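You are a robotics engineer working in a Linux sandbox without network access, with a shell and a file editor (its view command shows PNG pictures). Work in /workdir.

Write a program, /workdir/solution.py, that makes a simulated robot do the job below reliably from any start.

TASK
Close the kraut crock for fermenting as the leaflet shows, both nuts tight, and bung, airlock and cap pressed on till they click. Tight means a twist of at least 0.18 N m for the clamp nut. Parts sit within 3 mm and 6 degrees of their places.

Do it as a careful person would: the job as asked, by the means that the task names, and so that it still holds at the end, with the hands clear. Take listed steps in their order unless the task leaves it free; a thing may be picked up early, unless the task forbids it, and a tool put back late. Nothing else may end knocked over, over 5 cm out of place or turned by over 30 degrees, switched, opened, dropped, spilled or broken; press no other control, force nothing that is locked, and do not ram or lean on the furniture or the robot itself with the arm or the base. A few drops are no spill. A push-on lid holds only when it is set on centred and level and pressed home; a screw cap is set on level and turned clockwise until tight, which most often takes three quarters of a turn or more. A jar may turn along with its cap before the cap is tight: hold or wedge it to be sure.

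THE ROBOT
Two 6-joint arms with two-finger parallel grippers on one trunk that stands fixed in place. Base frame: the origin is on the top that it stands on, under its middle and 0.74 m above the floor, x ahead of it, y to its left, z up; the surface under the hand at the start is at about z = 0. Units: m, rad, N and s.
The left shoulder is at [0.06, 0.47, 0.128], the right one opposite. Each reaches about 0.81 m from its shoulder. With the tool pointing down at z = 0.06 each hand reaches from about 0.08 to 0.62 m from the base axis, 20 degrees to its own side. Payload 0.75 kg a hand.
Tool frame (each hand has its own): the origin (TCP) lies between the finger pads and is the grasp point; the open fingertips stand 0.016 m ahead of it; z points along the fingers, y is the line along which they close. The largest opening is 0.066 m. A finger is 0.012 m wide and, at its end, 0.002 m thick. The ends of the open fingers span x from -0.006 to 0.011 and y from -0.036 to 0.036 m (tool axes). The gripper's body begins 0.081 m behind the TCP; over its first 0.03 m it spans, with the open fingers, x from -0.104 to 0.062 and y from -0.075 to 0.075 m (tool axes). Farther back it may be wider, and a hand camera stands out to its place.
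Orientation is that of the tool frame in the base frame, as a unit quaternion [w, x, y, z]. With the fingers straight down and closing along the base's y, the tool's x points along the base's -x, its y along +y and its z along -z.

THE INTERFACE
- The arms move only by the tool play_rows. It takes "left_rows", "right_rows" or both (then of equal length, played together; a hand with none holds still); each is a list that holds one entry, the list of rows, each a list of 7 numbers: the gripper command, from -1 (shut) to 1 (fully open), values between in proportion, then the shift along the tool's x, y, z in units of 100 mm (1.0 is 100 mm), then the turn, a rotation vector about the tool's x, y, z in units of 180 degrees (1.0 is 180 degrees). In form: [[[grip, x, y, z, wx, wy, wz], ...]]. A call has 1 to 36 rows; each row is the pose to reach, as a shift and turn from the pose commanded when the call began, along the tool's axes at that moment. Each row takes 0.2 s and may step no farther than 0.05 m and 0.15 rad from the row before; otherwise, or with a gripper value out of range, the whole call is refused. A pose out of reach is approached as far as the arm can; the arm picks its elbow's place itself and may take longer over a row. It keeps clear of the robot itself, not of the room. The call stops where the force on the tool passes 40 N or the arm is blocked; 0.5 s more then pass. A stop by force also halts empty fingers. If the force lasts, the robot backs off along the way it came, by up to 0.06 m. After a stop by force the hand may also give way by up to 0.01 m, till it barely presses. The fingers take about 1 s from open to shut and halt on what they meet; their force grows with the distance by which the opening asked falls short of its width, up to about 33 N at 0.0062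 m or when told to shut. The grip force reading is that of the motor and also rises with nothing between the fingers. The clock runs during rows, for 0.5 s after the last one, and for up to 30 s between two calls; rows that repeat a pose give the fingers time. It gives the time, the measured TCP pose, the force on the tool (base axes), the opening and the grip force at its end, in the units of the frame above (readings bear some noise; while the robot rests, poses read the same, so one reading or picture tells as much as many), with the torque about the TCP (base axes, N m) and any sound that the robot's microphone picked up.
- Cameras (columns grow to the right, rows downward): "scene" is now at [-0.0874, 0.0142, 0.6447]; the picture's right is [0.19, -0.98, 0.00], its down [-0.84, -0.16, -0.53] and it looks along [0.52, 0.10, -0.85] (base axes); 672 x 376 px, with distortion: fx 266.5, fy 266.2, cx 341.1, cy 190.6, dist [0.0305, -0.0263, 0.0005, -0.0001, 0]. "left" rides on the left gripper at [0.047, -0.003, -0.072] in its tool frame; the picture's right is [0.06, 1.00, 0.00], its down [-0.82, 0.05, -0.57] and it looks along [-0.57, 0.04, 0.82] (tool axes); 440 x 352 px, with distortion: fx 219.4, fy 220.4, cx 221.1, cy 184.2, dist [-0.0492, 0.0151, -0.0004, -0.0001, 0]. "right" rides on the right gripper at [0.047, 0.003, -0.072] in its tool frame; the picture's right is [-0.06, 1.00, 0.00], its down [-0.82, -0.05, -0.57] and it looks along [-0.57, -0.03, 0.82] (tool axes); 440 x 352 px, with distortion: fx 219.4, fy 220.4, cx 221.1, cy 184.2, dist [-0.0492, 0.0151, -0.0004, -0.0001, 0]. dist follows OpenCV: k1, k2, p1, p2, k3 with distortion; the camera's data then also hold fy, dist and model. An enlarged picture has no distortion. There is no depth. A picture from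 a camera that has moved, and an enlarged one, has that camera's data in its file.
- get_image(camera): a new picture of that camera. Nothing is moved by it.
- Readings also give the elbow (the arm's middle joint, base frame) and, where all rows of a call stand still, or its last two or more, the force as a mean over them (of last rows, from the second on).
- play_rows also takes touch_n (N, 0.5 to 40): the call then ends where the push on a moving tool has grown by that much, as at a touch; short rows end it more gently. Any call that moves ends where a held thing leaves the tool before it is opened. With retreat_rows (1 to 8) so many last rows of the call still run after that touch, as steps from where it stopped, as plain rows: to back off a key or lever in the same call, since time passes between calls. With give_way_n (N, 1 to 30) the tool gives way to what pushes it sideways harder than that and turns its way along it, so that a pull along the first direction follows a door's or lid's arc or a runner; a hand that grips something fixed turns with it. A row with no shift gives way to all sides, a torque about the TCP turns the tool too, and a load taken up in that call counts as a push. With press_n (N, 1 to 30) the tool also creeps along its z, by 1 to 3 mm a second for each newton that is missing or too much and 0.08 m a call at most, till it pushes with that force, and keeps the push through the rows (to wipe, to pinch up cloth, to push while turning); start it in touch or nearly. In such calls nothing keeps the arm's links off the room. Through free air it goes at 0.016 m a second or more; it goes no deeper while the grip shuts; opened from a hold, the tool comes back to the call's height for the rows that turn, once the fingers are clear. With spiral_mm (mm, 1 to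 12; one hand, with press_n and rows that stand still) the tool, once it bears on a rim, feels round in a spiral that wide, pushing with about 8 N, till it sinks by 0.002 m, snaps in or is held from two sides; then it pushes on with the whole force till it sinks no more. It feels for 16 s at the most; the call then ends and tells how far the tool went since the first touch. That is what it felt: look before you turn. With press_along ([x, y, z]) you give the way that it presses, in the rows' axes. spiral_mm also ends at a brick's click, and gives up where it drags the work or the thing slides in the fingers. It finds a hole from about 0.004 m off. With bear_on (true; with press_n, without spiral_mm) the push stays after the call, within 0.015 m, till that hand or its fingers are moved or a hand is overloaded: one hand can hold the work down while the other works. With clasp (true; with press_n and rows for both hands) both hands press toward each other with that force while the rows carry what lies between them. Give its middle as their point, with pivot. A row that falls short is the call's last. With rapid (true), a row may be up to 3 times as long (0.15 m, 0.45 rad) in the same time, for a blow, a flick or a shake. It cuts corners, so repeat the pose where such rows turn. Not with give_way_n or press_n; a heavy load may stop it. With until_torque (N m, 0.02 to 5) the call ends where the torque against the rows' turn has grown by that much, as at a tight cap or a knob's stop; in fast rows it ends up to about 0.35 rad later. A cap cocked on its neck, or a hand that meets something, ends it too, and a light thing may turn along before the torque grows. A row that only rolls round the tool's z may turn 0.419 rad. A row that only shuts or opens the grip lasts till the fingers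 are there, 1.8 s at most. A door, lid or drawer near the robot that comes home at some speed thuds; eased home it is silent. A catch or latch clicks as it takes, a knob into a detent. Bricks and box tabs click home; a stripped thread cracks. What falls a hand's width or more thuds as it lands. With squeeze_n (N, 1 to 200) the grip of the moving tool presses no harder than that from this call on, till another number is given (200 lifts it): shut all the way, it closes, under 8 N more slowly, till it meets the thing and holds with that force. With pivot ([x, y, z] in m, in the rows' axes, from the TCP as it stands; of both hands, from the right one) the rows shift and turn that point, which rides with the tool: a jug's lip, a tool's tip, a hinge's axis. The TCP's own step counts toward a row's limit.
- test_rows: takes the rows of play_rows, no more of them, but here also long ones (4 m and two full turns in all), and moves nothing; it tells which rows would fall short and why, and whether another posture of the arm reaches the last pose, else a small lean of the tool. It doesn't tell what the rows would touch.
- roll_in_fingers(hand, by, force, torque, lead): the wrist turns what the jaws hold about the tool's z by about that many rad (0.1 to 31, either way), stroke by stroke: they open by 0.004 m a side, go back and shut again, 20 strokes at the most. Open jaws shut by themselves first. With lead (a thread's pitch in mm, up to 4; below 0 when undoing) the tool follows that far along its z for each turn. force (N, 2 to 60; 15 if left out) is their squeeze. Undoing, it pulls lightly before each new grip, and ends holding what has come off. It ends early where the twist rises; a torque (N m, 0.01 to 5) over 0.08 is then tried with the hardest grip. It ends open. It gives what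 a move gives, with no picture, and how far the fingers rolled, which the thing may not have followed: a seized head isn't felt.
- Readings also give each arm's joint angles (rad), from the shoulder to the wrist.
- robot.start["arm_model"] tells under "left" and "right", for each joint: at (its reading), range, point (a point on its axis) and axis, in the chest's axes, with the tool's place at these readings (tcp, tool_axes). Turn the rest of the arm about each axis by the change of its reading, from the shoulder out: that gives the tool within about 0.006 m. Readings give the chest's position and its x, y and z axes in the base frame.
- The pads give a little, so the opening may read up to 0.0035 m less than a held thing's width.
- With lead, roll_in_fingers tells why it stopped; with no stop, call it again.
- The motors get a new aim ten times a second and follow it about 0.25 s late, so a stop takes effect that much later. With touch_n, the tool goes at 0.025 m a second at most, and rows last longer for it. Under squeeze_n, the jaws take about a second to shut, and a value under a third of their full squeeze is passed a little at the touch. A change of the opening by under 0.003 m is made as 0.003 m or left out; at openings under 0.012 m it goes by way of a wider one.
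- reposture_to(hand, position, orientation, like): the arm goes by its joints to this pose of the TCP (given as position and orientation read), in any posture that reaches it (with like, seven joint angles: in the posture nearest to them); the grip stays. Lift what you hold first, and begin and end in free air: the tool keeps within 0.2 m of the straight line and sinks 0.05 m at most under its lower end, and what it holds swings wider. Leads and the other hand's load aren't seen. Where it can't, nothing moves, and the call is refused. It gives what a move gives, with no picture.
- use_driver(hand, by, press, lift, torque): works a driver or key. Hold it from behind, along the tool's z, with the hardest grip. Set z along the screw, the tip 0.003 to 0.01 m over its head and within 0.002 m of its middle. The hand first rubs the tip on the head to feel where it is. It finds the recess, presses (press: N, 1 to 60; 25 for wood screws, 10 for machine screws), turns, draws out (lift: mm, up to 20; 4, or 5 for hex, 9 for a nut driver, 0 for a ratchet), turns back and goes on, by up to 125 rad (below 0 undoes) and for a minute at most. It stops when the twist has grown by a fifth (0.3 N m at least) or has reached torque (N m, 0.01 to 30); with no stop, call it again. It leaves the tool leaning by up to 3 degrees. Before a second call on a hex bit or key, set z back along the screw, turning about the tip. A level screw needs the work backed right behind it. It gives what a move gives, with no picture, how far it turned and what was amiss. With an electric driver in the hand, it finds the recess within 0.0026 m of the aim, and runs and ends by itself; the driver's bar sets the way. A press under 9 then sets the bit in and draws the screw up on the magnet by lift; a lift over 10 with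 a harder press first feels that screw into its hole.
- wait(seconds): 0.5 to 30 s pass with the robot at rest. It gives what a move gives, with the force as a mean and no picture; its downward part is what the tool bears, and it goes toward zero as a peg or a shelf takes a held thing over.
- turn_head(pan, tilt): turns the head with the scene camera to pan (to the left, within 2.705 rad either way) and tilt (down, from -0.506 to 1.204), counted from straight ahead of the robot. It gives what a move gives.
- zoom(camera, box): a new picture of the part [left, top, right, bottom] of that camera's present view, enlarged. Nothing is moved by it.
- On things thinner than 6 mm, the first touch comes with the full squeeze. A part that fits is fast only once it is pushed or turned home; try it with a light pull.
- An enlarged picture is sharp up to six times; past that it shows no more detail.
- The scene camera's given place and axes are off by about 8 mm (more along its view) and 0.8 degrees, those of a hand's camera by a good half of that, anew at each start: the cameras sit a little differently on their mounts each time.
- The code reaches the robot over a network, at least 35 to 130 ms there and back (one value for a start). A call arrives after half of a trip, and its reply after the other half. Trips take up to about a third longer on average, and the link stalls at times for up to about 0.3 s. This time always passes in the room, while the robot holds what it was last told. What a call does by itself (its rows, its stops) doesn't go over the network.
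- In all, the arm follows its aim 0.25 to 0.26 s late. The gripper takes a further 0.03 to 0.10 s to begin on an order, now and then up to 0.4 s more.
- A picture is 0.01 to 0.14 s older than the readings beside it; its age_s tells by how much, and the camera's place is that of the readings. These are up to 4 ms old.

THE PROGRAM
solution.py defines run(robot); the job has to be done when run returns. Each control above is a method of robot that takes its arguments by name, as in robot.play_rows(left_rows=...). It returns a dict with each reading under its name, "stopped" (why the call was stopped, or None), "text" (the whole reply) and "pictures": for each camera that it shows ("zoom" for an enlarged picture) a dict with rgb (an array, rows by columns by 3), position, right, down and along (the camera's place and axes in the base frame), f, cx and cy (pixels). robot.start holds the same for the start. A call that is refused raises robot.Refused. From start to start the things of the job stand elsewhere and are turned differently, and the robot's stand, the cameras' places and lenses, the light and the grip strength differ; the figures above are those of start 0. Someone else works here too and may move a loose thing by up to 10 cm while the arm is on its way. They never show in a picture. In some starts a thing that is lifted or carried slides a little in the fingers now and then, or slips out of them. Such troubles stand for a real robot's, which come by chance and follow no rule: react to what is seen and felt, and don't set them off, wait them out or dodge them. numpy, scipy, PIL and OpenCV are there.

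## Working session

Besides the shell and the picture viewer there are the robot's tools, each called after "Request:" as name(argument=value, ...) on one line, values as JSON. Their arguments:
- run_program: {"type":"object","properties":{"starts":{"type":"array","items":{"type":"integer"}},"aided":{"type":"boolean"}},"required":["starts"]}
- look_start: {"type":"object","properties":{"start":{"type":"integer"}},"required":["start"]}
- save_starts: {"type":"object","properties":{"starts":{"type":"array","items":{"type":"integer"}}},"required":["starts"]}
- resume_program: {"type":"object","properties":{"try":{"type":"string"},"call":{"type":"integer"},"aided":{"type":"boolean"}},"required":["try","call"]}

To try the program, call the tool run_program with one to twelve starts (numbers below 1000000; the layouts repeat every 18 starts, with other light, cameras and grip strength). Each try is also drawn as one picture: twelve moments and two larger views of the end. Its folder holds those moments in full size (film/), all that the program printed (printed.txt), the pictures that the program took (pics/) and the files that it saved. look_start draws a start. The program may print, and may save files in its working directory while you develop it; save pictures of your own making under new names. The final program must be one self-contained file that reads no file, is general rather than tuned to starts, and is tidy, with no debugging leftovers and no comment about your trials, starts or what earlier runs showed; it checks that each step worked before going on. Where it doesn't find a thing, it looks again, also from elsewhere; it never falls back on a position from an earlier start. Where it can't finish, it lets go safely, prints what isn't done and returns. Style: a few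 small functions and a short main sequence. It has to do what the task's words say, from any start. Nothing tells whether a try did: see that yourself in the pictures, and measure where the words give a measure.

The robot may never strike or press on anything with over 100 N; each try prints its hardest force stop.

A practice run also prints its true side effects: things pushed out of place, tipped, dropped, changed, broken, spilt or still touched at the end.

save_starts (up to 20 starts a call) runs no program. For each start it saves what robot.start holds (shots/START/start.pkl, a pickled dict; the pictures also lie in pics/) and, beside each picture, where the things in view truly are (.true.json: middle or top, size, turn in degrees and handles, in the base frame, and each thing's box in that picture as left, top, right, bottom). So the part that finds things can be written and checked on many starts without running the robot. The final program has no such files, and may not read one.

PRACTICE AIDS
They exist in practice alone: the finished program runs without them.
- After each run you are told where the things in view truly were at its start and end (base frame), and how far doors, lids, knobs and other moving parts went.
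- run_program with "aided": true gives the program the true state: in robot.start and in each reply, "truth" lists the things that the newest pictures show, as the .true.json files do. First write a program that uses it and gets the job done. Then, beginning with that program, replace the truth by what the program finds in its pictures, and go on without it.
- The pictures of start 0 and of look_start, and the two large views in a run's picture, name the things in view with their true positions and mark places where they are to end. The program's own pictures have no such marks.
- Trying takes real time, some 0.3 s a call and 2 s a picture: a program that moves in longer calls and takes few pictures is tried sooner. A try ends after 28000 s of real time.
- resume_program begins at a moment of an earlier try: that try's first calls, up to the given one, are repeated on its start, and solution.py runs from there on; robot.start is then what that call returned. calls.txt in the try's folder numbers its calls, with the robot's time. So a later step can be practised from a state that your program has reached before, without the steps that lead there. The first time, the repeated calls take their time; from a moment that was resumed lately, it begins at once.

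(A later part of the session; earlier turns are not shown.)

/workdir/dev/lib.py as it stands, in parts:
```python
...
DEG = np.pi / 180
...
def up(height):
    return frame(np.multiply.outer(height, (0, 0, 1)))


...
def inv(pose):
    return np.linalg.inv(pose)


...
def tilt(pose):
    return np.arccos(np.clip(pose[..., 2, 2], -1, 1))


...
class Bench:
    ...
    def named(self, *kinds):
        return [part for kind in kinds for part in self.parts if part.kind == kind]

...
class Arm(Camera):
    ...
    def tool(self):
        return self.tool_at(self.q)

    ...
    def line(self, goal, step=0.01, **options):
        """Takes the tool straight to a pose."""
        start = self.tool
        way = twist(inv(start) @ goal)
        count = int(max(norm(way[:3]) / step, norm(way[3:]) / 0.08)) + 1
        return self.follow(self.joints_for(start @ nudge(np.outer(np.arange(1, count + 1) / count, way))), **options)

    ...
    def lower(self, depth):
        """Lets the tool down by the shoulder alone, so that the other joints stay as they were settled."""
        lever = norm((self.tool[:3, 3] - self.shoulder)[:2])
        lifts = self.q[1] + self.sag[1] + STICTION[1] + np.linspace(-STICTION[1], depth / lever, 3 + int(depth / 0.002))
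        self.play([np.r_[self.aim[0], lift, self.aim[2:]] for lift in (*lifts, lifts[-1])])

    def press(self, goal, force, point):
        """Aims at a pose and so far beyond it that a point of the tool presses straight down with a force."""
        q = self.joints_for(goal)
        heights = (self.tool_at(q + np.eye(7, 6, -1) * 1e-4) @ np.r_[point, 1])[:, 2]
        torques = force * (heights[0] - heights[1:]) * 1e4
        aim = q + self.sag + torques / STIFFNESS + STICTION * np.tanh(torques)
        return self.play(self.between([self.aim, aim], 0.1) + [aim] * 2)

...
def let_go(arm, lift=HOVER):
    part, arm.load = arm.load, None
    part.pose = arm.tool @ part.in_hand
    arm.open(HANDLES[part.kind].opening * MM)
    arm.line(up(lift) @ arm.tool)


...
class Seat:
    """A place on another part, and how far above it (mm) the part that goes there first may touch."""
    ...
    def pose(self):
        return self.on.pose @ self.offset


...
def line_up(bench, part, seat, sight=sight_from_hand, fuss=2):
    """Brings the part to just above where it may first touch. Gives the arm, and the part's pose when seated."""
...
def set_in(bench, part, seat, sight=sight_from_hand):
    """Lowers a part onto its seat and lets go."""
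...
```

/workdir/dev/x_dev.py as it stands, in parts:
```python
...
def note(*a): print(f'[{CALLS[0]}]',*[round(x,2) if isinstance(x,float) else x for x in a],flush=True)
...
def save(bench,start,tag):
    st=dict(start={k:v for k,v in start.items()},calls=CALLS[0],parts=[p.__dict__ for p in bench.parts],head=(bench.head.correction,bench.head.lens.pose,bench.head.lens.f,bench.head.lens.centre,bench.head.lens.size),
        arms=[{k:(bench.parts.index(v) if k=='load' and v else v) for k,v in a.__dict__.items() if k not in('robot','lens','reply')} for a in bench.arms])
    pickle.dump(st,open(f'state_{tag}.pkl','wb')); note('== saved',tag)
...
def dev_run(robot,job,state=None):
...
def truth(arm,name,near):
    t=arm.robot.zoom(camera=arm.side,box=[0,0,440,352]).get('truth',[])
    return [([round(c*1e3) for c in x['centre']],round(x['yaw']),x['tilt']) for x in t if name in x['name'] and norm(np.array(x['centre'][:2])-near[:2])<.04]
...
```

```bash
cd /workdir && cat src/f_plan.py src/g_skills.py src/z_main.py
```

```text
# ---------------------------------------------------------------- planning

@dataclass
class Handle:
    """Where a part is gripped (mm, its own frame), how wide it is there, and how far the fingers open."""
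    point: tuple
    width: float
    opening: float
    force: float = 30


HANDLES = {
    'grid': Handle((0, 0, 25), 14, 28), 'stone': Handle((0, 28, 23), 14.4, 26),
    'seal': Handle((0, 62.4, 7), 8.6, 22), 'lid': Handle((0, 0, 19.5), 43.6, 60),
    'nut': Handle((0, 0, 9), 27.9, 42), 'bung': Handle((0, 0, 19.5), 30, 44),
    'cup': Handle((0, 0, 48), 33, 48), 'bell': Handle((0, 0, 27), 21.5, 34), 'cap': Handle((0, 0, 8), 39.7, 54),
}
PAD = np.array([0.0025, 0, 0.011])
ROUND = spin('z', np.arange(0, 360, 10) * DEG)
HOVER = 0.045
STEEPEST = 51 * DEG


def grasps(kind):
    """Tool poses in the part's frame."""
    turns = {'stone': ROUND, 'lid': ROUND, 'seal': ROUND[::18]}.get(kind, ROUND[:1])
    leans = np.arange(-140, 141, 5 if kind == 'cup' else 10) if kind in LYING else np.arange(-50, 51, 10)
    tools = turns[:, None] @ spin('y', np.pi - leans * DEG) @ frame(-PAD)
    return frame(np.array(HANDLES[kind].point) * MM) @ tools.reshape(-1, 4, 4)


def twins(kind, pose):
    """The poses in which the part looks the same."""
    return pose @ {'stone': ROUND[:1], 'lid': ROUND[::18]}.get(kind, ROUND)


def cloud(*skins):
    return np.vstack([skin.reshape(-1, 3) for skin in skins]) * MM


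TIP_CLOUD = cloud(loft(oblong(-12, 16, 1, 18, -22), oblong(-2, 8.5, 0, 2, 16), 6))
KNUCKLE_CLOUD = cloud(loft(oblong(-24, 30, 2, 27, -68), oblong(-18, 23, 2, 25, -36), 14))
BODY_CLOUD = cloud(block(-30, 30, 75, -110, -70, 16), block(36, 62, 16, -110, -63, 12),
                   block(-115, -30, 28, -135, -82, 16), block(-40, 40, 40, -240, -110, 22))


class Terrain:
    """Height maps of the things on the table, swollen by a few margins."""
    CORNER, STEP, MARGINS = np.array([-0.3, -0.9]), 0.002, (0.002, 0.008, 0.018)

    def __init__(self, bodies):
        quads = np.vstack([apply(pose, shape.quads[shape.normals @ pose[2, :3] > 0.01]) for shape, pose in bodies])
        heights, tops = np.zeros((620, 900), np.float32), quads[..., 2].max(1)
        outlines = self.cells(quads)[..., ::-1].astype(np.int32)
        for i in np.argsort(tops):
            cv2.fillConvexPoly(heights, np.ascontiguousarray(outlines[i]), tops[i])
        heights[:, :self.cells(np.array([0, SIDE_WALL]))[1]] = 1
        self.maps = [cv2.dilate(heights + (heights > 0) * np.float32(margin),
                                cv2.getStructuringElement(cv2.MORPH_ELLIPSE, (2 * round(margin / self.STEP) + 1,) * 2))
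                     for margin in self.MARGINS]

    def cells(self, points):
        return np.rint((points[..., :2] - self.CORNER) / self.STEP).astype(int).clip(0, (619, 899))

    def crowding(self, poses, points, costs, sag=0.0):
        """For each pose, the cost of the tightest margin that one of the points breaks."""
        moved = points @ poses[:, :3, :3].transpose(0, 2, 1) + poses[:, None, :3, 3]
        i, j = self.cells(moved).transpose(2, 0, 1)
        return np.max([(moved[..., 2] - sag < heights[i, j]).any(1) * cost for heights, cost in zip(self.maps, costs)], 0)

    def cost(self, arm, q, opening, load=None):
        """How closely postures come to things; 100 or more is a collision."""
        tools = arm.tool_at(q)
        tips, knuckles = (np.vstack([(points + (0, opening / 2, 0)) * (1, side, 1) for side in (1, -1)])
                          for points in (TIP_CLOUD, KNUCKLE_CLOUD))
        cost = self.crowding(tools, tips, (100, 0.3, 0.05))
        cost += self.crowding(tools, np.vstack([knuckles, BODY_CLOUD]), (100, 5, 0.4), 0.008)
        cost += self.crowding(arm.forearm(q), cloud(block(-30, 30, 30, 60, 300, 30)), (100, 5, 0.4), 0.01)
        return cost if load is None else cost + self.crowding(tools, load, (100, 1, 0.2), 0.005)


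SIDE_WALL = -0.575


def reach_costs(arm, tools, terrain, opening, hover):
    """The cost of working at each tool pose, coming from hover above it; infinite where it can't be done."""
    cost, lean = np.full(tools.shape[:-2], np.inf), np.pi - tilt(tools)
    usable = (lean < STEEPEST) & (abs(tools[..., 2, 1]) < 0.36)
    if usable.any():
        q, above = (arm.joints_for(up(height) @ tools[usable]) for height in (0.002, hover))
        slack = np.minimum(arm.slack(q), arm.slack(above))
        costs = np.where(slack > 0, 3 * lean[usable] ** 2 + 3 * np.maximum(0.15 - slack, 0) + 0.03 * abs(q[:, 5])
                         + 6 * tools[usable][:, 2, 1] ** 2, np.inf)
        costs[slack > 0] += terrain.cost(arm, q[slack > 0], opening) if (slack > 0).any() else 0
        cost[usable] = np.where(costs < 100, costs, np.inf)
    return cost


@dataclass
class Target:
    """The poses that a part may be let go at, and from how high above it comes down."""
    poses: np.ndarray
    hover: float = HOVER
    fuss: float = 1.0


@dataclass
class Move:
    cost: float
    arm: Arm
    grasp: np.ndarray
    target: Target


class Planner:
    """Chooses the arm and grasp that take a part to its target, by way of the table if need be."""

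    def __init__(self, bench, part):
        self.arms, self.part, self.terrain = bench.arms, part, Terrain(bench.bodies([part]))
        self.grasps, self.opening = grasps(part.kind), HANDLES[part.kind].opening * MM

    def costs(self, target):
        """Indexed by arm, pose and grasp."""
        tools = target.poses[:, None] @ self.grasps
        return target.fuss * np.array([reach_costs(arm, tools, self.terrain, self.opening, target.hover) for arm in self.arms])

    def free_spots(self):
        """Targets on the table with room round them, those nearest to both arms first."""
        spots = np.array([(x, y) for x in np.arange(0.17, 0.47, 0.03) for y in np.arange(-0.3, 0.31, 0.03)])
        for spot in spots[np.argsort(norm((spots - (0.28, 0)) * (1, 1.3)))]:
            poses = np.vstack(self.part.rests(spot, 15 if self.part.kind in LYING else 45))
            if self.part.kind == 'cup' or tilt(self.part.pose) > 2:
                poses = poses[abs(tilt(poses) - np.pi / 2) < 0.1]
            else:
                poses = poses[tilt(poses) < 0.1]
            flat = apply(np.eye(4), self.part.shape.cloud)
            for pose in poses[self.terrain.crowding(up(0.001) @ poses, flat, (1, 1, 1)) == 0]:
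                yield Target(twins(self.part.kind, pose))

    def first_move(self, target):
        here = twins(self.part.kind, self.part.pose)
        picking, ending = self.costs(Target(here)), self.costs(target).min(1)

        def move(placing, target, later=0.0):
            total = picking + placing[:, None]
            arm, twin, grasp = np.unravel_index(total.argmin(), total.shape)
            return Move(total.min() + later, self.arms[arm], inv(self.part.pose) @ here[twin] @ self.grasps[grasp], target)

        if not np.isfinite(picking).any() or not np.isfinite(ending).any():
            raise Trouble(f'no way to grip the {self.part.kind} where it is or where it goes')
        best, least = move(ending, target), picking.min() + ending.min() + 1.5
        for count, spot in enumerate(self.free_spots()):
            if best.cost < least + 0.3 + count * 0.02:
                break
            resting = self.costs(spot).min(1)
            best = min(best, move(resting, spot, min((resting + ending).min(), 30) + 1.5), key=lambda m: m.cost)
        if not np.isfinite(best.cost):
            raise Trouble(f'no way to move the {self.part.kind}')
        return best


def raised(arm, q, height, shift):
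    """A posture above q, drawn in toward the shoulder as far as that takes."""
    tool = arm.tool_at(q)
    tool = frame((*shift, max(0, height - tool[2, 3]))) @ tool
    wrist = apply(tool, np.array([0, 0, -arm.hand])) - arm.shoulder
    excess = max(0, norm(wrist[:2]) - np.sqrt(max(0.59 ** 2 - wrist[2] ** 2, 0.01)))
    return arm.joints_for(frame(-excess * unit(wrist * (1, 1, 0))) @ tool).clip(arm.low, arm.high)


def travel(bench, arm, goal):
    """Takes the arm to a posture by the clearest of many ways over the things."""
    held = arm.load
    terrain = Terrain(bench.bodies([held]))
    load = apply(held.in_hand, held.shape.cloud[::len(held.shape.cloud) // 250 + 1]) if held else None
    random, ways = np.random.default_rng(0), [[arm.q, goal]]
    for height, scatter in itertools.product(np.arange(0.1, 0.37, 0.03), (0, 0.03, 0.06)):
        ways.append([arm.q, *[raised(arm, q, height, random.normal(size=2) * scatter) for q in (arm.q, goal)], goal])

    def cost(way):
        path = np.array(arm.between(way, 0.4))
        costs = terrain.cost(arm, path, arm.opening, load)
        return np.where(costs < 100, costs, 1e4).sum() + len(path) * 0.01

    for way in sorted(ways, key=cost)[:6]:
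        if cost(way) < 1e4 and arm.can_follow(way):
            if not arm.follow(arm.between(way, 0.65 if held else 0.8)):
                raise Trouble('the arm was stopped on its way: ' + str(arm.reply['stopped']))
            return
    raise Trouble('no clear way for the arm')


# ---------------------------------------------------------------- picking up and putting down

def look(bench, arm, point, radius, but):
    picture = arm.masked(arm.close_up(point, radius))
    picture.hide_behind(bench.bodies(but), 2)
    return picture


def measure_load(arm, picture=None):
    """Measures how the held part sits in the fingers."""
    part = arm.load
    picture = picture or arm.masked(arm.close_up(apply(arm.tool @ part.in_hand, part.shape.middle), part.shape.radius))
    pads = arm.tool @ frame(PAD)
    poses = [pads @ spin('y', angle * DEG) @ inv(pads) @ arm.tool @ part.in_hand for angle in (0, -4, 4, -8, 8)]
    pose, quality = measure_one(picture, part.shape, poses, 0.004, spread([3, 0.5, 2], [1.5, 4, 3]), pads)
    if quality < 0.35:
        raise Trouble(f'the {part.kind} is not seen in the fingers')
    part.in_hand = inv(arm.tool) @ pose


def park(bench, arms):
    for arm in arms:
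        if abs(arm.q - parking(arm)).max() > 0.1:
            travel(bench, arm, parking(arm))
            arm.anchor()


def pick(bench, part, move):
    arm, handle = move.arm, HANDLES[part.kind]
    park(bench, [other for other in bench.arms if other is not arm])
    arm.open(handle.opening * MM)
    travel(bench, arm, arm.joints_for(up(HOVER) @ part.pose @ move.grasp))
    picture = look(bench, arm, part.middle, part.shape.radius + 0.015, [part])
    part.pose, quality = measure_one(picture, part.shape, [part.pose], 0.012, spread([10, 10, 2], [0.5, 0.5, 5]))
    if quality < 0.4:
        part.pose = None
        raise Trouble(f'the {part.kind} is not where it was')
    goal = part.pose @ move.grasp
    arm.line(up(0.025) @ goal)
    arm.line(up(0.003) @ goal)
    arm.settle(goal, 1.0)
    arm.close(handle.force)
    if not 0.55 < arm.opening / MM / handle.width < 1.2:
        raise Trouble(f'missed the {part.kind}')
    aside = apply(inv(arm.tool) @ goal, PAD)[1]
    part.in_hand, part.pose, arm.load = frame((0, -aside, 0)) @ inv(arm.tool) @ part.pose, None, part
    arm.line(up(HOVER) @ arm.tool)
    measure_load(arm)


def carry(bench, arm, target):
    """Takes the held part over the target; gives the index of the pose chosen there."""
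    part = arm.load
    tools = target.poses @ inv(part.in_hand)
    costs = reach_costs(arm, tools, Terrain(bench.bodies()), HANDLES[part.kind].opening * MM, target.hover)
    if not np.isfinite(costs).any():
        raise Trouble(f'the {part.kind} cannot be set down as it is held')
    travel(bench, arm, arm.joints_for(up(target.hover) @ tools[costs.argmin()]))
    return costs.argmin()


def let_go(arm, lift=HOVER):
    part, arm.load = arm.load, None
    part.pose = arm.tool @ part.in_hand
    arm.open(HANDLES[part.kind].opening * MM)
    arm.line(up(lift) @ arm.tool)


def put_down(bench, arm, target):
    part = arm.load
    pose = target.poses[carry(bench, arm, target)]
    measure_load(arm)
    arm.line(up(0.005) @ pose @ inv(part.in_hand))
    arm.settle(up(0.003) @ pose @ inv(part.in_hand), 1.5)
    arm.lower(0.004)
    let_go(arm)
    part.pose = pose


def fetch(bench, part, target):
    """Gets the part into a hand that can take it to the target."""
    for _ in range(4):
        move = Planner(bench, part).first_move(target)
        pick(bench, part, move)
        if move.target is target:
            return move.arm
        put_down(bench, move.arm, move.target)
    raise Trouble(f'no grip found for the {part.kind}')


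# ---------------------------------------------------------------- fitting parts

@dataclass
class Seat:
    """A place on another part, and how far above it (mm) the part that goes there first may touch."""
    on: Part
    offset: np.ndarray
    entry: float

    @property
    def pose(self):
        return self.on.pose @ self.offset


def measure_crock(bench, picture, doubt=2.0, reach=0.012):
    """Measures the crock, with all that is fitted to it, as one body."""
    parts = [part for part in bench.known() if part.fitted or part is bench.crock]
    poses, quality = measure(picture, [[part.body for part in parts]], bench.crock.pose @ up(0.13), reach,
                             spread([10, 10, doubt], [0.5, 0.5, 4]))
    if quality < 0.35:
        raise Trouble('the crock is not where it was')
    for part, pose in zip(parts, poses):
        part.pose = pose


def sight_from_hand(bench, arm, seat):
    """Where the held part is, and the seat's pose, both from one picture of the hand's camera."""
    part = arm.load
    picture = arm.masked(arm.close_up(seat.pose[:3, 3] + (0, 0, seat.entry * MM), 0.06))
    measure_load(arm, picture)
    picture.hide_behind([(part.shape, arm.tool @ part.in_hand)], 3)
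    measure_crock(bench, picture)
    return seat.pose


def sight_from_head(bench, arm, seat):
    """The same for a part that hides its seat from the hand's camera."""
    part = arm.load
    measure_load(arm)
    held = arm.tool @ part.in_hand
    picture = bench.head.close_up(bench.crock.pose[:3, 3] + (0, 0, 0.12), 0.09)
    picture.hide_behind(fingers(FINGERS, arm.tool, arm.opening) + [(HAND, arm.tool)], 8)
    seen, quality = measure_one(picture, part.shape, [held], 0.012, spread([10, 10, 3], [1, 1, 3]))
    if quality < 0.35:
        raise Trouble(f'the {part.kind} is not seen over the crock')
    picture.hide_behind([(part.shape, seen)], 2)
    measure_crock(bench, picture)
    return held @ inv(seen) @ seat.pose


def line_up(bench, part, seat, sight=sight_from_hand, fuss=2):
    """Brings the part to just above where it may first touch. Gives the arm, and the part's pose when seated."""
    target = Target(twins(part.kind, seat.pose), (seat.entry + 14) * MM, fuss)
    arm = fetch(bench, part, target)
    twin = inv(seat.pose) @ target.poses[carry(bench, arm, target)]
    for gap, within in ((8, 1.5), (3, 0.4)):
        seated = sight(bench, arm, seat) @ twin
        arm.settle(up((seat.entry + gap) * MM) @ seated @ inv(part.in_hand), within, part.in_hand[:3, 3])
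    return arm, seated


def height_over(arm, seated):
    return (inv(seated) @ arm.tool @ arm.load.in_hand)[2, 3]


def set_in(bench, part, seat, sight=sight_from_hand):
    """Lowers a part onto its seat and lets go."""
    arm, seated = line_up(bench, part, seat, sight)
    arm.lower(min(0.012, height_over(arm, seated)))
    if height_over(arm, seated) > 0.005:
        arm.line(seated @ inv(part.in_hand), step=0.004, free=False)
    note('height', height_over(arm, seated) / MM, twist(inv(seated) @ arm.tool @ part.in_hand) / spread(1, 1))
    let_go(arm)
    part.pose, part.fitted = seat.on.pose @ seat.offset, True


def plan_stroke(bench, nut):
    """The arm and the tool poses, in the nut's frame, of the best clockwise stroke round it."""
    terrain, leans, handle = Terrain(bench.bodies([nut])), np.arange(-45, 46, 5) * DEG, HANDLES['nut']
    pads = PAD * np.where(leans[:, None] == 0, (0.2, 1, 1), 1)
    tools = ROUND[::-1, None] @ up(handle.point[2] * MM) @ spin('y', np.pi - leans) @ frame(-pads)
    usable = np.array([reach_costs(arm, nut.pose @ tools, terrain, handle.opening * MM, 0.025) for arm in bench.arms])
    windows = (np.arange(36)[:, None] + np.arange(32)) % 36
    lengths = (usable - 3 * leans ** 2 < 1.2)[:, windows].cumprod(2).sum(2)
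    if lengths.max() < 3:
        raise Trouble('no room to turn the nut')
    arm, first, lean = np.unravel_index(((lengths - 1) * np.exp(-abs(leans) / 0.35)).argmax(), lengths.shape)
    return bench.arms[arm], tools[windows[first, :lengths[arm, first, lean]], lean]


def nut_gap(bench, arm, nut):
    """Measures the crock and the nut on its stud; gives the gap between nut and lid."""
    picture = arm.masked(arm.close_up(nut.middle, 0.05))
    measure_crock(bench, picture, reach=0.006)
    nut.pose, quality = measure_one(picture, nut.shape, [nut.pose], 0.004, spread([2, 2, 2], [0.5, 0.5, 0.1]))
    if quality < 0.35:
        raise Trouble('the nut is not seen on its stud')
    return (inv(bench.named('lid')[0].pose) @ nut.pose)[2, 3] - 0.0114


def sweep(arm, tools, **options):
    """Turns the hand through the poses; an upright hand only rolls."""
    path = arm.joints_for(tools)
    if tilt(tools[0]) > np.pi - 0.05:
        path[:, :5] = arm.q[:5]
    return arm.follow(arm.between(path, 1.1), free=False, **options)


def screw_down(bench, nut):
    arm, stroke = plan_stroke(bench, nut)
    note('stroke', arm.side, len(stroke), 180 - tilt(stroke[0]) / DEG)
    park(bench, [other for other in bench.arms if other is not arm])
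    arm.open(HANDLES['nut'].opening * MM)
    travel(bench, arm, arm.joints_for(up(0.025) @ nut.pose @ stroke[0]))
    stops = 0
    for _ in range(90):
        gap = nut_gap(bench, arm, nut)
        arm.settle(nut.pose @ stroke[0], 0.7, PAD)
        arm.close(HANDLES['nut'].force)
        done = sweep(arm, up(-0.001) @ nut.pose @ stroke, until_torque=0.25)
        turned = abs(twist(inv(nut.pose @ stroke) @ arm.tool)[:, 3:]).sum(1).argmin()
        probe(arm, nut, gap, turned, stroke)
        arm.open(HANDLES['nut'].opening * MM)
        stops += not done
        if stops >= 4:
            break
        sweep(arm, up(0.001) @ nut.pose @ stroke[turned::-1])
    arm.line(up(0.025) @ arm.tool)


# ---------------------------------------------------------------- the job

# Tool positions (y toward the arm's side) with yaw, lean and the lean's azimuth, from the arm's own azimuth.
LOOKOUTS = [((0.28, 0.28, 0.25), 0.0, 0.1, 0.0), ((0.22, 0.12, 0.25), -1.0, 0.15, -0.8),
            ((0.38, 0.12, 0.25), 1.1, 0.3, 0.3), ((0.47, 0.03, 0.27), 0.0, 0.65, 0.0),
            ((0.30, 0.10, 0.24), 2.4, 0.45, 1.2), ((0.36, 0.16, 0.22), -2.3, 0.45, -1.3)]


def lookouts(arm):
    for position, yaw, lean, toward in LOOKOUTS:
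        position = np.multiply(position, (1, arm.sign, 1))
        azimuth = np.arctan2(*(position - arm.shoulder)[1::-1])
        yield arm.joints_for(pointing(position, azimuth - arm.sign * yaw, lean, azimuth - arm.sign * toward))


def parking(arm):
    return arm.inverse(pointing(arm.shoulder + (0.24, 0, 0.12)))


def get_ready(robot):
    arms = [Arm(robot, side) for side in ('left', 'right')]
    for arm in arms:
        arm.play([parking(arm)])
        arm.anchor()
        arm.calibrate_mount()
    bench = Bench(Head(robot), arms)
    bench.find_leaflet()
    bench.spot(bench.head, bench.parts, doubt=10)
    bench.level()
    for arm in arms:
        for q in lookouts(arm):
            arm.play([q, q])
            arm.calibrate_joints(arm.overview()[0], [part.body for part in bench.known(bench.named('leaflet'))])
            if len(arm.sightings) > 2:
                bench.spot(arm, bench.parts)
        arm.play([parking(arm)])
    return bench
```

```bash
cd /workdir && cat dev/x_dev.py dev/x_job.py dev/x_t.py dev/view.py dev/util.py tmp/p1.py build.py
```

```text
import pickle,time,os,traceback
LOG=[]; CALLS=[0]; MOVES=[]
np.set_printoptions(suppress=True,precision=1,linewidth=200)
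def note(*a): print(f'[{CALLS[0]}]',*[round(x,2) if isinstance(x,float) else x for x in a],flush=True)
class Counted:
    def __init__(s,r): s.r=r; s.start=r.start; s.Refused=r.Refused
    def __getattr__(s,n):
        f=getattr(s.r,n)
        def g(**k):
            CALLS[0]+=1; r=f(**k)
            if n=='test_rows' and 'every row is in' not in r['text']: note('TEST',r['text'][:300])
            if n not in('zoom','test_rows','get_image'):
                MOVES.append(dict(call=CALLS[0],name=n,opt={a:b for a,b in k.items() if 'rows' not in a},reply={a:b for a,b in r.items() if a!='pictures'}))
                for l in r['text'].split('\n'):
                    if any(w in l.lower() for w in('sound','click','thud','crack','heard')): note('SOUND',l[:150])
                if r.get('stopped'): note('STOP',r['stopped'][:110].replace('; the commanded pose is now the measured one',''))
            return r
        return g
def wrap(cls,name,after):
    f=getattr(cls,name)
    def g(*a,**k):
        r=f(*a,**k); after(r,*a,**k); return r
    setattr(cls,name,g)
def _played(r,a,path,**k): MOVES[-1].update(side=a.side,aim=path[-1].copy(),q=a.q.copy(),tool=a.tool,sag=a.sag.copy(),rows=len(path),ok=r)
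wrap(Arm,'play',_played)
_measure=measure; QUIET=[True]; KEEP=[False]
def kind_of(shape): return [k for k,v in SHAPES.items() if v is shape][0]
def measure(picture,scenes,basis,reach,sigma):
    poses,q=_measure(picture,scenes,basis,reach,sigma); kinds=[kind_of(s) for s,_ in scenes[0]]
    if KEEP[0]:
        LOG.append(dict(call=CALLS[0],kinds=kinds,poses=poses,before=[[p for _,p in s] for s in scenes[:9]],q=q,basis=basis,reach=reach,sigma=sigma,pic=dict(rgb=picture.rgb,f=picture.f,centre=picture.centre,pose=picture.pose,screen=picture.screen.astype(np.float16))))
        if not QUIET[0] or q<.45: note('  see',kinds[0]+('+' if len(kinds)>1 else ''),'%.2f'%q,twist(inv(basis)@poses[0]@inv(scenes[0][0][1])@basis)/spread(1,1))
    return poses,q
def save(bench,start,tag):
    st=dict(start={k:v for k,v in start.items()},calls=CALLS[0],parts=[p.__dict__ for p in bench.parts],head=(bench.head.correction,bench.head.lens.pose,bench.head.lens.f,bench.head.lens.centre,bench.head.lens.size),
        arms=[{k:(bench.parts.index(v) if k=='load' and v else v) for k,v in a.__dict__.items() if k not in('robot','lens','reply')} for a in bench.arms])
    pickle.dump(st,open(f'state_{tag}.pkl','wb')); note('== saved',tag)
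def load(robot,path):
    st=pickle.load(open(path,'rb')); robot.start=st['start']; CALLS[0]=st['calls']
    arms=[Arm(robot,s) for s in('left','right')]; head=Head.__new__(Head); head.robot=robot; head.lens=Picture.__new__(Picture)
    head.correction,head.lens.pose,head.lens.f,head.lens.centre,head.lens.size=st['head']
    b=Bench(head,arms)
    for p,d in zip(b.parts,st['parts']): p.__dict__.update(d)
    for a,d in zip(arms,st['arms']):
        a.__dict__.update({k:v for k,v in d.items() if k not in('low','high')})
        if a.load is not None: a.load=b.parts[a.load]
    return b
def dev_run(robot,job,state=None):
    robot=Counted(robot); AIDED[0]='truth' in robot.start
    try:
        if state: bench=load(robot,state)
        else: bench=get_ready(robot); save(bench,robot.start,'ready')
        KEEP[0]=True
        job(bench,lambda tag:save(bench,robot.start,tag))
    except Exception as e:
        note('EXC',traceback.format_exc()[-700:] if not isinstance(e,Trouble) else (e,[f.name for f in traceback.extract_tb(e.__traceback__)][2:]))
        save(bench,robot.start,'exc')
    pickle.dump(dict(log=LOG,moves=MOVES),open('log.pkl','wb'))

def truth(arm,name,near):
    t=arm.robot.zoom(camera=arm.side,box=[0,0,440,352]).get('truth',[])
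    return [([round(c*1e3) for c in x['centre']],round(x['yaw']),x['tilt']) for x in t if name in x['name'] and norm(np.array(x['centre'][:2])-near[:2])<.04]
def probe(arm,nut,gap,turned,stroke):
    r=arm.reply; s=arm.side
    note('gap %.2f'%(gap*1e3),turned,'dev',(apply(arm.tool,PAD)-apply(nut.pose@stroke[turned],PAD))*1e3,'M',r[s+'_moment'],'w',r[s+'_grip_width'],'lag6 %.0f'%((arm.aim-arm.q)[5]*1e3),truth(arm,'nut',nut.middle) if AIDED[0] else '')
AIDED=[False]
def job(bench,save):
    c=bench.crock; z=lambda h:up(h*MM); st=bench.named('stone')
    for tag,part,seat,sight in [('grid',bench.named('grid')[0],Seat(c,z(74.6),47),sight_from_hand),('stone1',st[0],Seat(c,z(78.4),43),sight_from_hand),
       ('stone2',st[1],Seat(c,z(78.4)@spin('z',np.pi),43),sight_from_hand),('seal',bench.named('seal')[0],Seat(c,z(120),2),sight_from_hand),('lid',bench.named('lid')[0],Seat(c,z(124.7),24),sight_from_head)]:
        if part.fitted: continue
        set_in(bench,part,seat,sight); save(tag)
def run(robot): dev_run(robot,job,'/workdir/runs/016_start0/state_grid.pkl')
def status(arm,seat,tag):
    r=arm.reply; s=arm.side; D=inv(seat)@arm.tool@NUT[0]
    note(tag,D[:3,3]*1e3,round(np.arctan2(D[1,0],D[0,0])/DEG),'F',np.array(r.get(s+'_mean force',r[s+'_force'])),'M',r[s+'_moment'],r[s+'_grasp_force'],'lag',((arm.aim-arm.q-arm.sag)*1e3).round().astype(int),truth(arm,NUT[1],seat[:3,3]))
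NUT=[None,'nut']
def nuts(bench,save):
    c=bench.crock; nut=bench.named('nut')[0]
    x=min((.08,-.08),key=lambda x:norm(apply(c.pose,np.array([x,0,0]))-bench.arms[0].shoulder))
    seat=Seat(c,frame((x,0,.1405)),8.2)
    set_in(bench,nut,seat); screw_down(bench,nut)
def push(bench,kind,seat):
    part=bench.named(kind)[0]; QUIET[0]=True
    arm,seated=line_up(bench,part,seat); NUT[:]=part.in_hand,kind; QUIET[0]=True
    status(arm,seated,kind); note('lean',180-tilt(arm.tool)/DEG)
    arm.lower(.010); status(arm,seated,'lower'); n=len(MOVES)
    for f in (0,5,10,15,20,25,30):
        if not arm.press(seated@inv(part.in_hand),f,part.in_hand[:3,3]): break
        status(arm,seated,f'press{f}')
        if 'click' in arm.reply['text']: break
    arm.line(arm.tool,free=False)
    let_go(arm); status(arm,seated,'end'); part.pose,part.fitted=seat.pose,True
def job(bench,save):
    QUIET[0]=True
    lid=bench.named('lid')[0]
    set_in(bench,lid,Seat(bench.crock,up(.123),25.7),sight_from_head)
    arm=bench.arms[0]; nuts(bench,save)
    push(bench,'bung',Seat(lid,up(.0135),12.2))
    push(bench,'cup',Seat(bench.named('bung')[0],up(.004),19.2))
    cup=bench.named('cup')[0]
    set_in(bench,bench.named('bell')[0],Seat(cup,up(.040),19)); bench.named('bell')[0].pose=cup.pose@up(.024)
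    push(bench,'cap',Seat(cup,up(.051),8))
def run(robot): dev_run(robot,job,'/workdir/runs/017_start0/state_seal.pkl')
"""view.py run cols scale call[:kind] ... : overlays of logged measurements"""
import sys; sys.path.insert(0,'/workdir/dev')
from util import *
import os
def entries(run): return pickle.load(open(glob.glob(f'/workdir/runs/{run}*/log.pkl')[0],'rb'))['log']
if __name__=='__main__':
    run,cols,scale=sys.argv[1],int(sys.argv[2]),float(sys.argv[3]); L=entries(run); ims=[]
    for spec in sys.argv[4:]:
        raw=spec.endswith('r'); c=int(spec.rstrip('r')); es=[e for e in L if e['call']==c]
        pic=repic(es[0]['pic']); im=cv2.resize((255*(pic.rgb[...,::-1]/255.)**.7).astype(np.uint8),None,fx=scale,fy=scale,interpolation=cv2.INTER_CUBIC if scale>1 else cv2.INTER_AREA)
        for n,e in enumerate([] if raw else es):
            pic=repic(e['pic']); bodies=[(SHAPES[k],p) for k,p in zip(e['kinds'],e['poses'])]; D=pic.depths(bodies)
            for sh,T in bodies:
                for u,v in (pic.pixels(T,sh.points[pic.visible(sh,T,D)])[0]+.5)*scale-.5: cv2.circle(im,(int(round(u*8)),int(round(v*8))),5,[(0,255,0),(255,0,255),(0,255,255)][n%3],-1,cv2.LINE_AA,3)
        cv2.putText(im,spec+' '+' '.join('%s %.2f'%(e['kinds'][0],e['q']) for e in es),(3,14),0,.45,(0,255,255),1,cv2.LINE_AA); ims.append(im)
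    h=max(i.shape[0] for i in ims); w=max(i.shape[1] for i in ims); out=np.zeros((h*-(-len(ims)//cols),w*cols,3),np.uint8)
    for n,i in enumerate(ims): out[n//cols*h:n//cols*h+i.shape[0],n%cols*w:n%cols*w+i.shape[1]]=i
    cv2.imwrite('/workdir/tmp/a.png',out)
import sys,glob,pickle,time; sys.path[:0]=['/workdir','/workdir/dev']
from lib import *
from mont import mont
np.set_printoptions(suppress=True,linewidth=200)
def true_pose(t):
    n=t['name'].split()[-1]; c=t['centre']; T=frame([c[0],c[1],0],[0,0,np.radians(t['yaw'])])
    if n=='stone': T=T@frame([0,-.0295,0])
    if n=='cup': T=T@frame([0,0,.0163],[0,np.pi/2,0])@frame([0,0,-.0295])
    return n,T
def overlay(pic,bodies,scale=1,gamma=.7):
    im=cv2.resize((255*(pic.rgb[...,::-1]/255.)**gamma).astype(np.uint8),None,fx=scale,fy=scale,interpolation=cv2.INTER_CUBIC)
    D=pic.depths(bodies)
    for sh,T in bodies:
        for u,v in (pic.pixels(T,sh.points[pic.visible(sh,T,D)])[0]+.5)*scale-.5: cv2.circle(im,(int(round(u*8)),int(round(v*8))),5,(0,255,0),-1,cv2.LINE_AA,3)
    return im
def data(): return {int(f.split('start')[1].split('/')[0]):pickle.load(open(f,'rb')) for f in sorted(glob.glob('/workdir/runs/012_*/data.pkl'))}
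def repic(d):
    p=Picture(dict(rgb=d['rgb'],f=d['f'],cx=d['centre'][0],cy=d['centre'][1]),d['pose']); p.screen=d['screen'].astype(np.float32); return p
LAY=pickle.load(open('/workdir/tmp/layouts.pkl','rb'))
class Fake: start=pickle.load(open('/workdir/shots/0/start.pkl','rb'))
import sys; sys.path.insert(0,'dev')
from util import *
import lib
def mkbench(k):
    arms=[Arm(Fake,s) for s in('left','right')]
    b=Bench(None,arms)
    for t in LAY[k]:
        n,T=true_pose(t)
        p=[p for p in b.named(n) if p.pose is None][0]; p.pose=T
    return b
def seats(b):
    c=b.crock.pose; z=lambda h:up(h*MM)
    st=b.named('stone'); nu=b.named('nut')
    return [(b.named('grid')[0],c@z(74.6),.06),(st[0],c@z(78.4),.057),(st[1],c@z(78.4)@spin('z',np.pi),.057),(b.named("seal")[0],c@z(121.5),.04),(b.named('lid')[0],c@z(124.7),.037),
      (nu[0],c@frame((.08,0,.145)),.02),(nu[1],c@frame((-.08,0,.145)),.02),(b.named('bung')[0],c@z(137.5),.025),(b.named('cup')[0],c@z(141.5),.03),(b.named('bell')[0],c@z(180),.03),(b.named('cap')[0],c@z(193),.02)]
if __name__=='__main__':
  for k in map(int,sys.argv[1:]):
    b=mkbench(k); out=[]; t0=time.time()
    for part,T,h in seats(b):
        if part.pose is None: continue
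        s=part.kind+':'
        tg=Target(twins(part.kind,T),h,2.0)
        for i in range(4):
            try: m=Planner(b,part).first_move(tg)
            except Trouble as e: s+=' FAIL '+str(e); break
            tool=part.pose@m.grasp
            pl=Planner(b,part); c=reach_costs(m.arm,m.target.poses@m.grasp,pl.terrain,pl.opening,m.target.hover)
            P=m.target.poses[c.argmin()]
            s+=' %s%d>%d(%.1f)'%(m.arm.side[0],180-tilt(tool)/DEG+.5,180-tilt(P@m.grasp)/DEG+.5,m.cost)
            part.pose=P
            if m.target is tg: break
        part.pose=T
        out.append(s)
    print(k,'%.0fs'%(time.time()-t0),' | '.join(out),flush=True)
import sys,glob
src=''.join(open(f).read() for f in sorted(glob.glob('/workdir/src/[a-z]_*.py')))
open('/workdir/dev/lib.py','w').write(src)
open('/workdir/solution.py','w').write(src+''.join('\n\n'+open(f).read() for f in sys.argv[1:]))
```

```bash
cd /workdir && ls runs/025_start0 runs/025_start0/film | head -50; ls start0/pics; ls tmp | head -80; cat runs/025_start0/printed.txt | cut -c1-260 | tail -60
```

```text
runs/025_start0:
calls.txt
film
film.png
log.pkl
pics
printed.txt
solution.py
state_exc.pkl

runs/025_start0/film:
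00_294s.png
01_327s.png
02_364s.png
03_387s.png
04_432s.png
05_480s.png
06_535s.png
07_600s.png
08_670s.png
09_706s.png
10_784s.png
11_854s.png
000_left.json
000_left.png
000_right.json
000_right.png
000_scene.json
000_scene.png
C.pkl
a.png
b.png
d1.py
hand.pkl
hand7.pkl
k1.py
k2.py
k3.py
layouts.pkl
o1
o2
p1.py
p2.py
sceneitems.pkl
t1.py
t2.py
t3.py
t4.py
t5.py
t6.py
t7.py
t8.py
t9.py
u1.py
u2.py
u3.py
u4.py
u5.py
u6.py
u7.py
zoomfit.pkl
[217] height 2.4 [-2.2 -1.2  2.4 -0.4  0.4 -0.2]
[242] height 1.03 [ 0.2  1.5  1.  -0.2  1.9 -0. ]
[244] stroke left 32 0.0
[258] gap 7.12 31 dev [-1.9  1.3  0.3] M [-0.06, -0.09, 0.11] w 0.03 lag6 6 [([319, 192, 148], -17, 0)]
[273] gap 6.35 31 dev [-1.5  1.  -0.8] M [-0.31, 0.05, 0.07] w 0.03 lag6 0 [([318, 193, 147], 33, 0)]
[289] gap 6.04 31 dev [-0.4  0.  -0.3] M [0.04, -0.27, 0.12] w 0.03 lag6 3 [([317, 194, 146], 82, 0)]
[305] gap 5.79 31 dev [-1.8  1.2 -0.6] M [-0.03, -0.02, 0.09] w 0.03 lag6 6 [([316, 195, 145], 133, 0)]
[319] gap 5.66 31 dev [-1.4  0.8  0. ] M [0.29, 0.09, 0.07] w 0.03 lag6 7 [([315, 196, 144], -177, 0)]
[333] gap 5.18 31 dev [-2.4  1.6 -0.5] M [-0.01, -0.14, 0.09] w 0.03 lag6 8 [([313, 198, 143], -128, 0)]
[348] gap 5.21 31 dev [-1.2  0.8 -0.5] M [0.11, -0.01, 0.09] w 0.03 lag6 10 [([313, 198, 142], -77, 0)]
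[362] gap 4.96 31 dev [-0.   0.1 -0.1] M [0.07, 0.04, 0.3] w 0.03 lag6 25 [([313, 198, 142], -23, 0)]
[368]   see crock+ 0.42 [-0.1 -0.6 -0.8 -0.   0.1  0.3]
[373] STOP stopped in row 3 (left hand): the torque grew by the amount asked
[374] gap 4.97 1 dev [-0.7  0.3 -0.2] M [-0.4, -0.17, -0.23] w 0.03 lag6 0 [([313, 198, 142], -30, 0)]
[383] STOP stopped in row 5 (left hand): the torque grew by the amount asked
[384] gap 5.02 2 dev [-0.6  0.4  0.9] M [-0.17, -0.2, -0.17] w 0.03 lag6 0 [([313, 198, 142], -30, 0)]
[387]   see crock+ 0.42 [ 0.3  1.3  0.1 -0.1 -0.  -0.9]
[392] STOP stopped in row 3 (left hand): the torque grew by the amount asked
[393] gap 4.73 0 dev [-1.   0.8 -0.2] M [0.35, -0.13, -0.19] w 0.03 lag6 0 [([313, 198, 142], -28, 0)]
[394] EXC        ~~~~^^^^^^^^^^^^
  File "solution.py", line 1320, in nuts
    set_in(bench,nut,seat); screw_down(bench,nut)
                            ~~~~~~~~~~^^^^^^^^^^^
  File "solution.py", line 1201, in screw_down
    sweep(arm, up(0.001) @ nut.pose @ stroke[turned::-1])
    ~~~~~^^^^^^^^^^^^^^^^^^^^^^^^^^^^^^^^^^^^^^^^^^^^^^^^
  File "solution.py", line 1180, in sweep
    return arm.follow(arm.between(path, 1.1), free=False, **options)
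           ~~~~~~~~~~^^^^^^^^^^^^^^^^^^^^^^^^^^^^^^^^^^^^^^^^^^^^^^^
  File "solution.py", line 687, in follow
    done = self.play([*aims, aims[-1]], **options)
                             ~~~~^^^^
IndexError: index -1 is out of bounds for axis 0 with size 0

[394] == saved exc
```

View /workdir/start0/pics/000_scene.png

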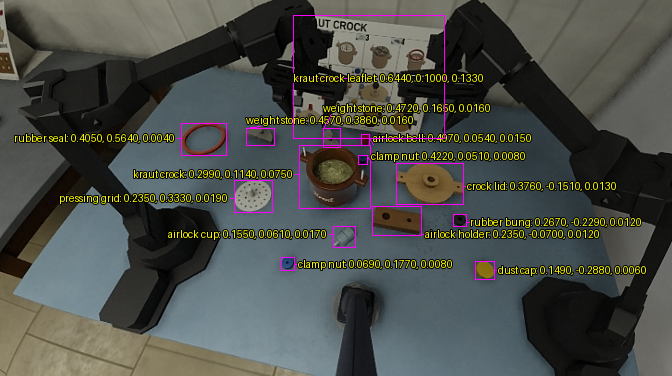

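```bash
cd /workdir && cat > dev/x_t.py <<'E'
def status(arm,seat,tag):
    r=arm.reply; s=arm.side; D=inv(seat)@arm.tool@NUT[0]
    note(tag,D[:3,3]*1e3,'F',np.array(r.get(s+'_mean force',r[s+'_force'])),'lag',((arm.aim-arm.q-arm.sag)*1e3).round().astype(int),truth(arm,NUT[1],seat[:3,3]))
NUT=[None,'nut']
def push(bench,kind,seat):
    part=bench.named(kind)[0]; QUIET[0]=True
    arm,seated=line_up(bench,part,seat); NUT[:]=part.in_hand,kind; QUIET[0]=True
    status(arm,seated,kind); note('lean',180-tilt(arm.tool)/DEG)
    arm.lower(.010); status(arm,seated,'lower'); n=len(MOVES)
    for f in (0,5,10,15,20,25,30):
        if not arm.press(seated@inv(part.in_hand),f,part.in_hand[:3,3]): break
        status(arm,seated,f'press{f}')
        if 'click' in arm.reply['text']: break
    arm.line(arm.tool,free=False)
    let_go(arm); status(arm,seated,'end'); part.pose,part.fitted=seat.pose,True
def job(bench,save):
    QUIET[0]=True
    lid=bench.named('lid')[0]
    set_in(bench,lid,Seat(bench.crock,up(.123),25.7),sight_from_head); save('lid')
    push(bench,'bung',Seat(lid,up(.0135),12.2)); save('bung')
    push(bench,'cup',Seat(bench.named('bung')[0],up(.004),19.2)); save('cup')
    cup=bench.named('cup')[0]
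    set_in(bench,bench.named('bell')[0],Seat(cup,up(.040),19)); bench.named('bell')[0].pose=cup.pose@up(.024)
    push(bench,'cap',Seat(cup,up(.051),8))
def run(robot): dev_run(robot,job,'/workdir/runs/017_start0/state_seal.pkl')
E
python3 build.py dev/x_dev.py dev/x_t.py
```

```text
(no output)
```

Request:
resume_program(try="017_start0", call=164, aided=true)

```text
start 0: the program ran to its end; ended at 319 s after 13 calls; force stops 0; side effects: none; picture: runs/026_start0/film.png
truly, at the start (base frame, m): kraut crock middle [0.299, 0.114, 0.075], turned -105.0 degrees; pressing grid middle [0.235, 0.333, 0.019], turned 171.0 degrees; weight stone middle [0.457, 0.386, 0.016], turned -103.0 degrees; weight stone middle [0.472, 0.165, 0.016], turned 37.0 degrees; rubber seal middle [0.405, 0.564, 0.004], turned 166.0 degrees; crock lid middle [0.376, -0.151, 0.013], turned -91.0 degrees; airlock bell middle [0.497, 0.054, 0.015], turned -60.0 degrees; clamp nut middle [0.069, 0.177, 0.008], turned -13.0 degrees; clamp nut middle [0.422, 0.051, 0.008], turned 4.0 degrees; rubber bung middle [0.267, -0.229, 0.012], turned -174.0 degrees; airlock cup middle [0.155, 0.061, 0.017], turned -36.0 degrees; dust cap middle [0.149, -0.288, 0.006], turned -39.0 degrees; airlock holder middle [0.235, -0.07, 0.012], turned -90.0 degrees; kraut crock leaflet middle [0.644, 0.1, 0.133], turned -90.0 degrees
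truly, at the end (base frame, m): kraut crock middle [0.299, 0.114, 0.075], turned -105.0 degrees; pressing grid middle [0.299, 0.114, 0.094], turned 156.0 degrees; weight stone middle [0.273, 0.121, 0.094], turned 77.0 degrees; weight stone middle [0.329, 0.104, 0.094], turned -105.0 degrees; rubber seal middle [0.301, 0.114, 0.122], turned 99.0 degrees; crock lid middle [0.374, -0.152, 0.013], turned -93.0 degrees; airlock bell middle [0.497, 0.054, 0.015], turned -60.0 degrees; clamp nut middle [0.069, 0.177, 0.008], turned -13.0 degrees; clamp nut middle [0.422, 0.051, 0.008], turned 4.0 degrees; rubber bung middle [0.267, -0.229, 0.012], turned -174.0 degrees; airlock cup middle [0.155, 0.061, 0.017], turned -36.0 degrees; dust cap middle [0.149, -0.288, 0.006], turned -39.0 degrees; airlock holder middle [0.235, -0.07, 0.012], turned -90.0 degrees; kraut crock leaflet middle [0.644, 0.1, 0.133], turned -90.0 degrees
[176] STOP stopped in row 6 (right hand): the held thing left the tool
[177]   see lid 0.08 [-0.  -0.   0.  -0.1 -0.1 -0. ]
[177] EXC (Trouble('the lid is not seen in the fingers'), ['set_in', 'line_up', 'fetch', 'pick', 'measure_load'])
[177] == saved exc
```

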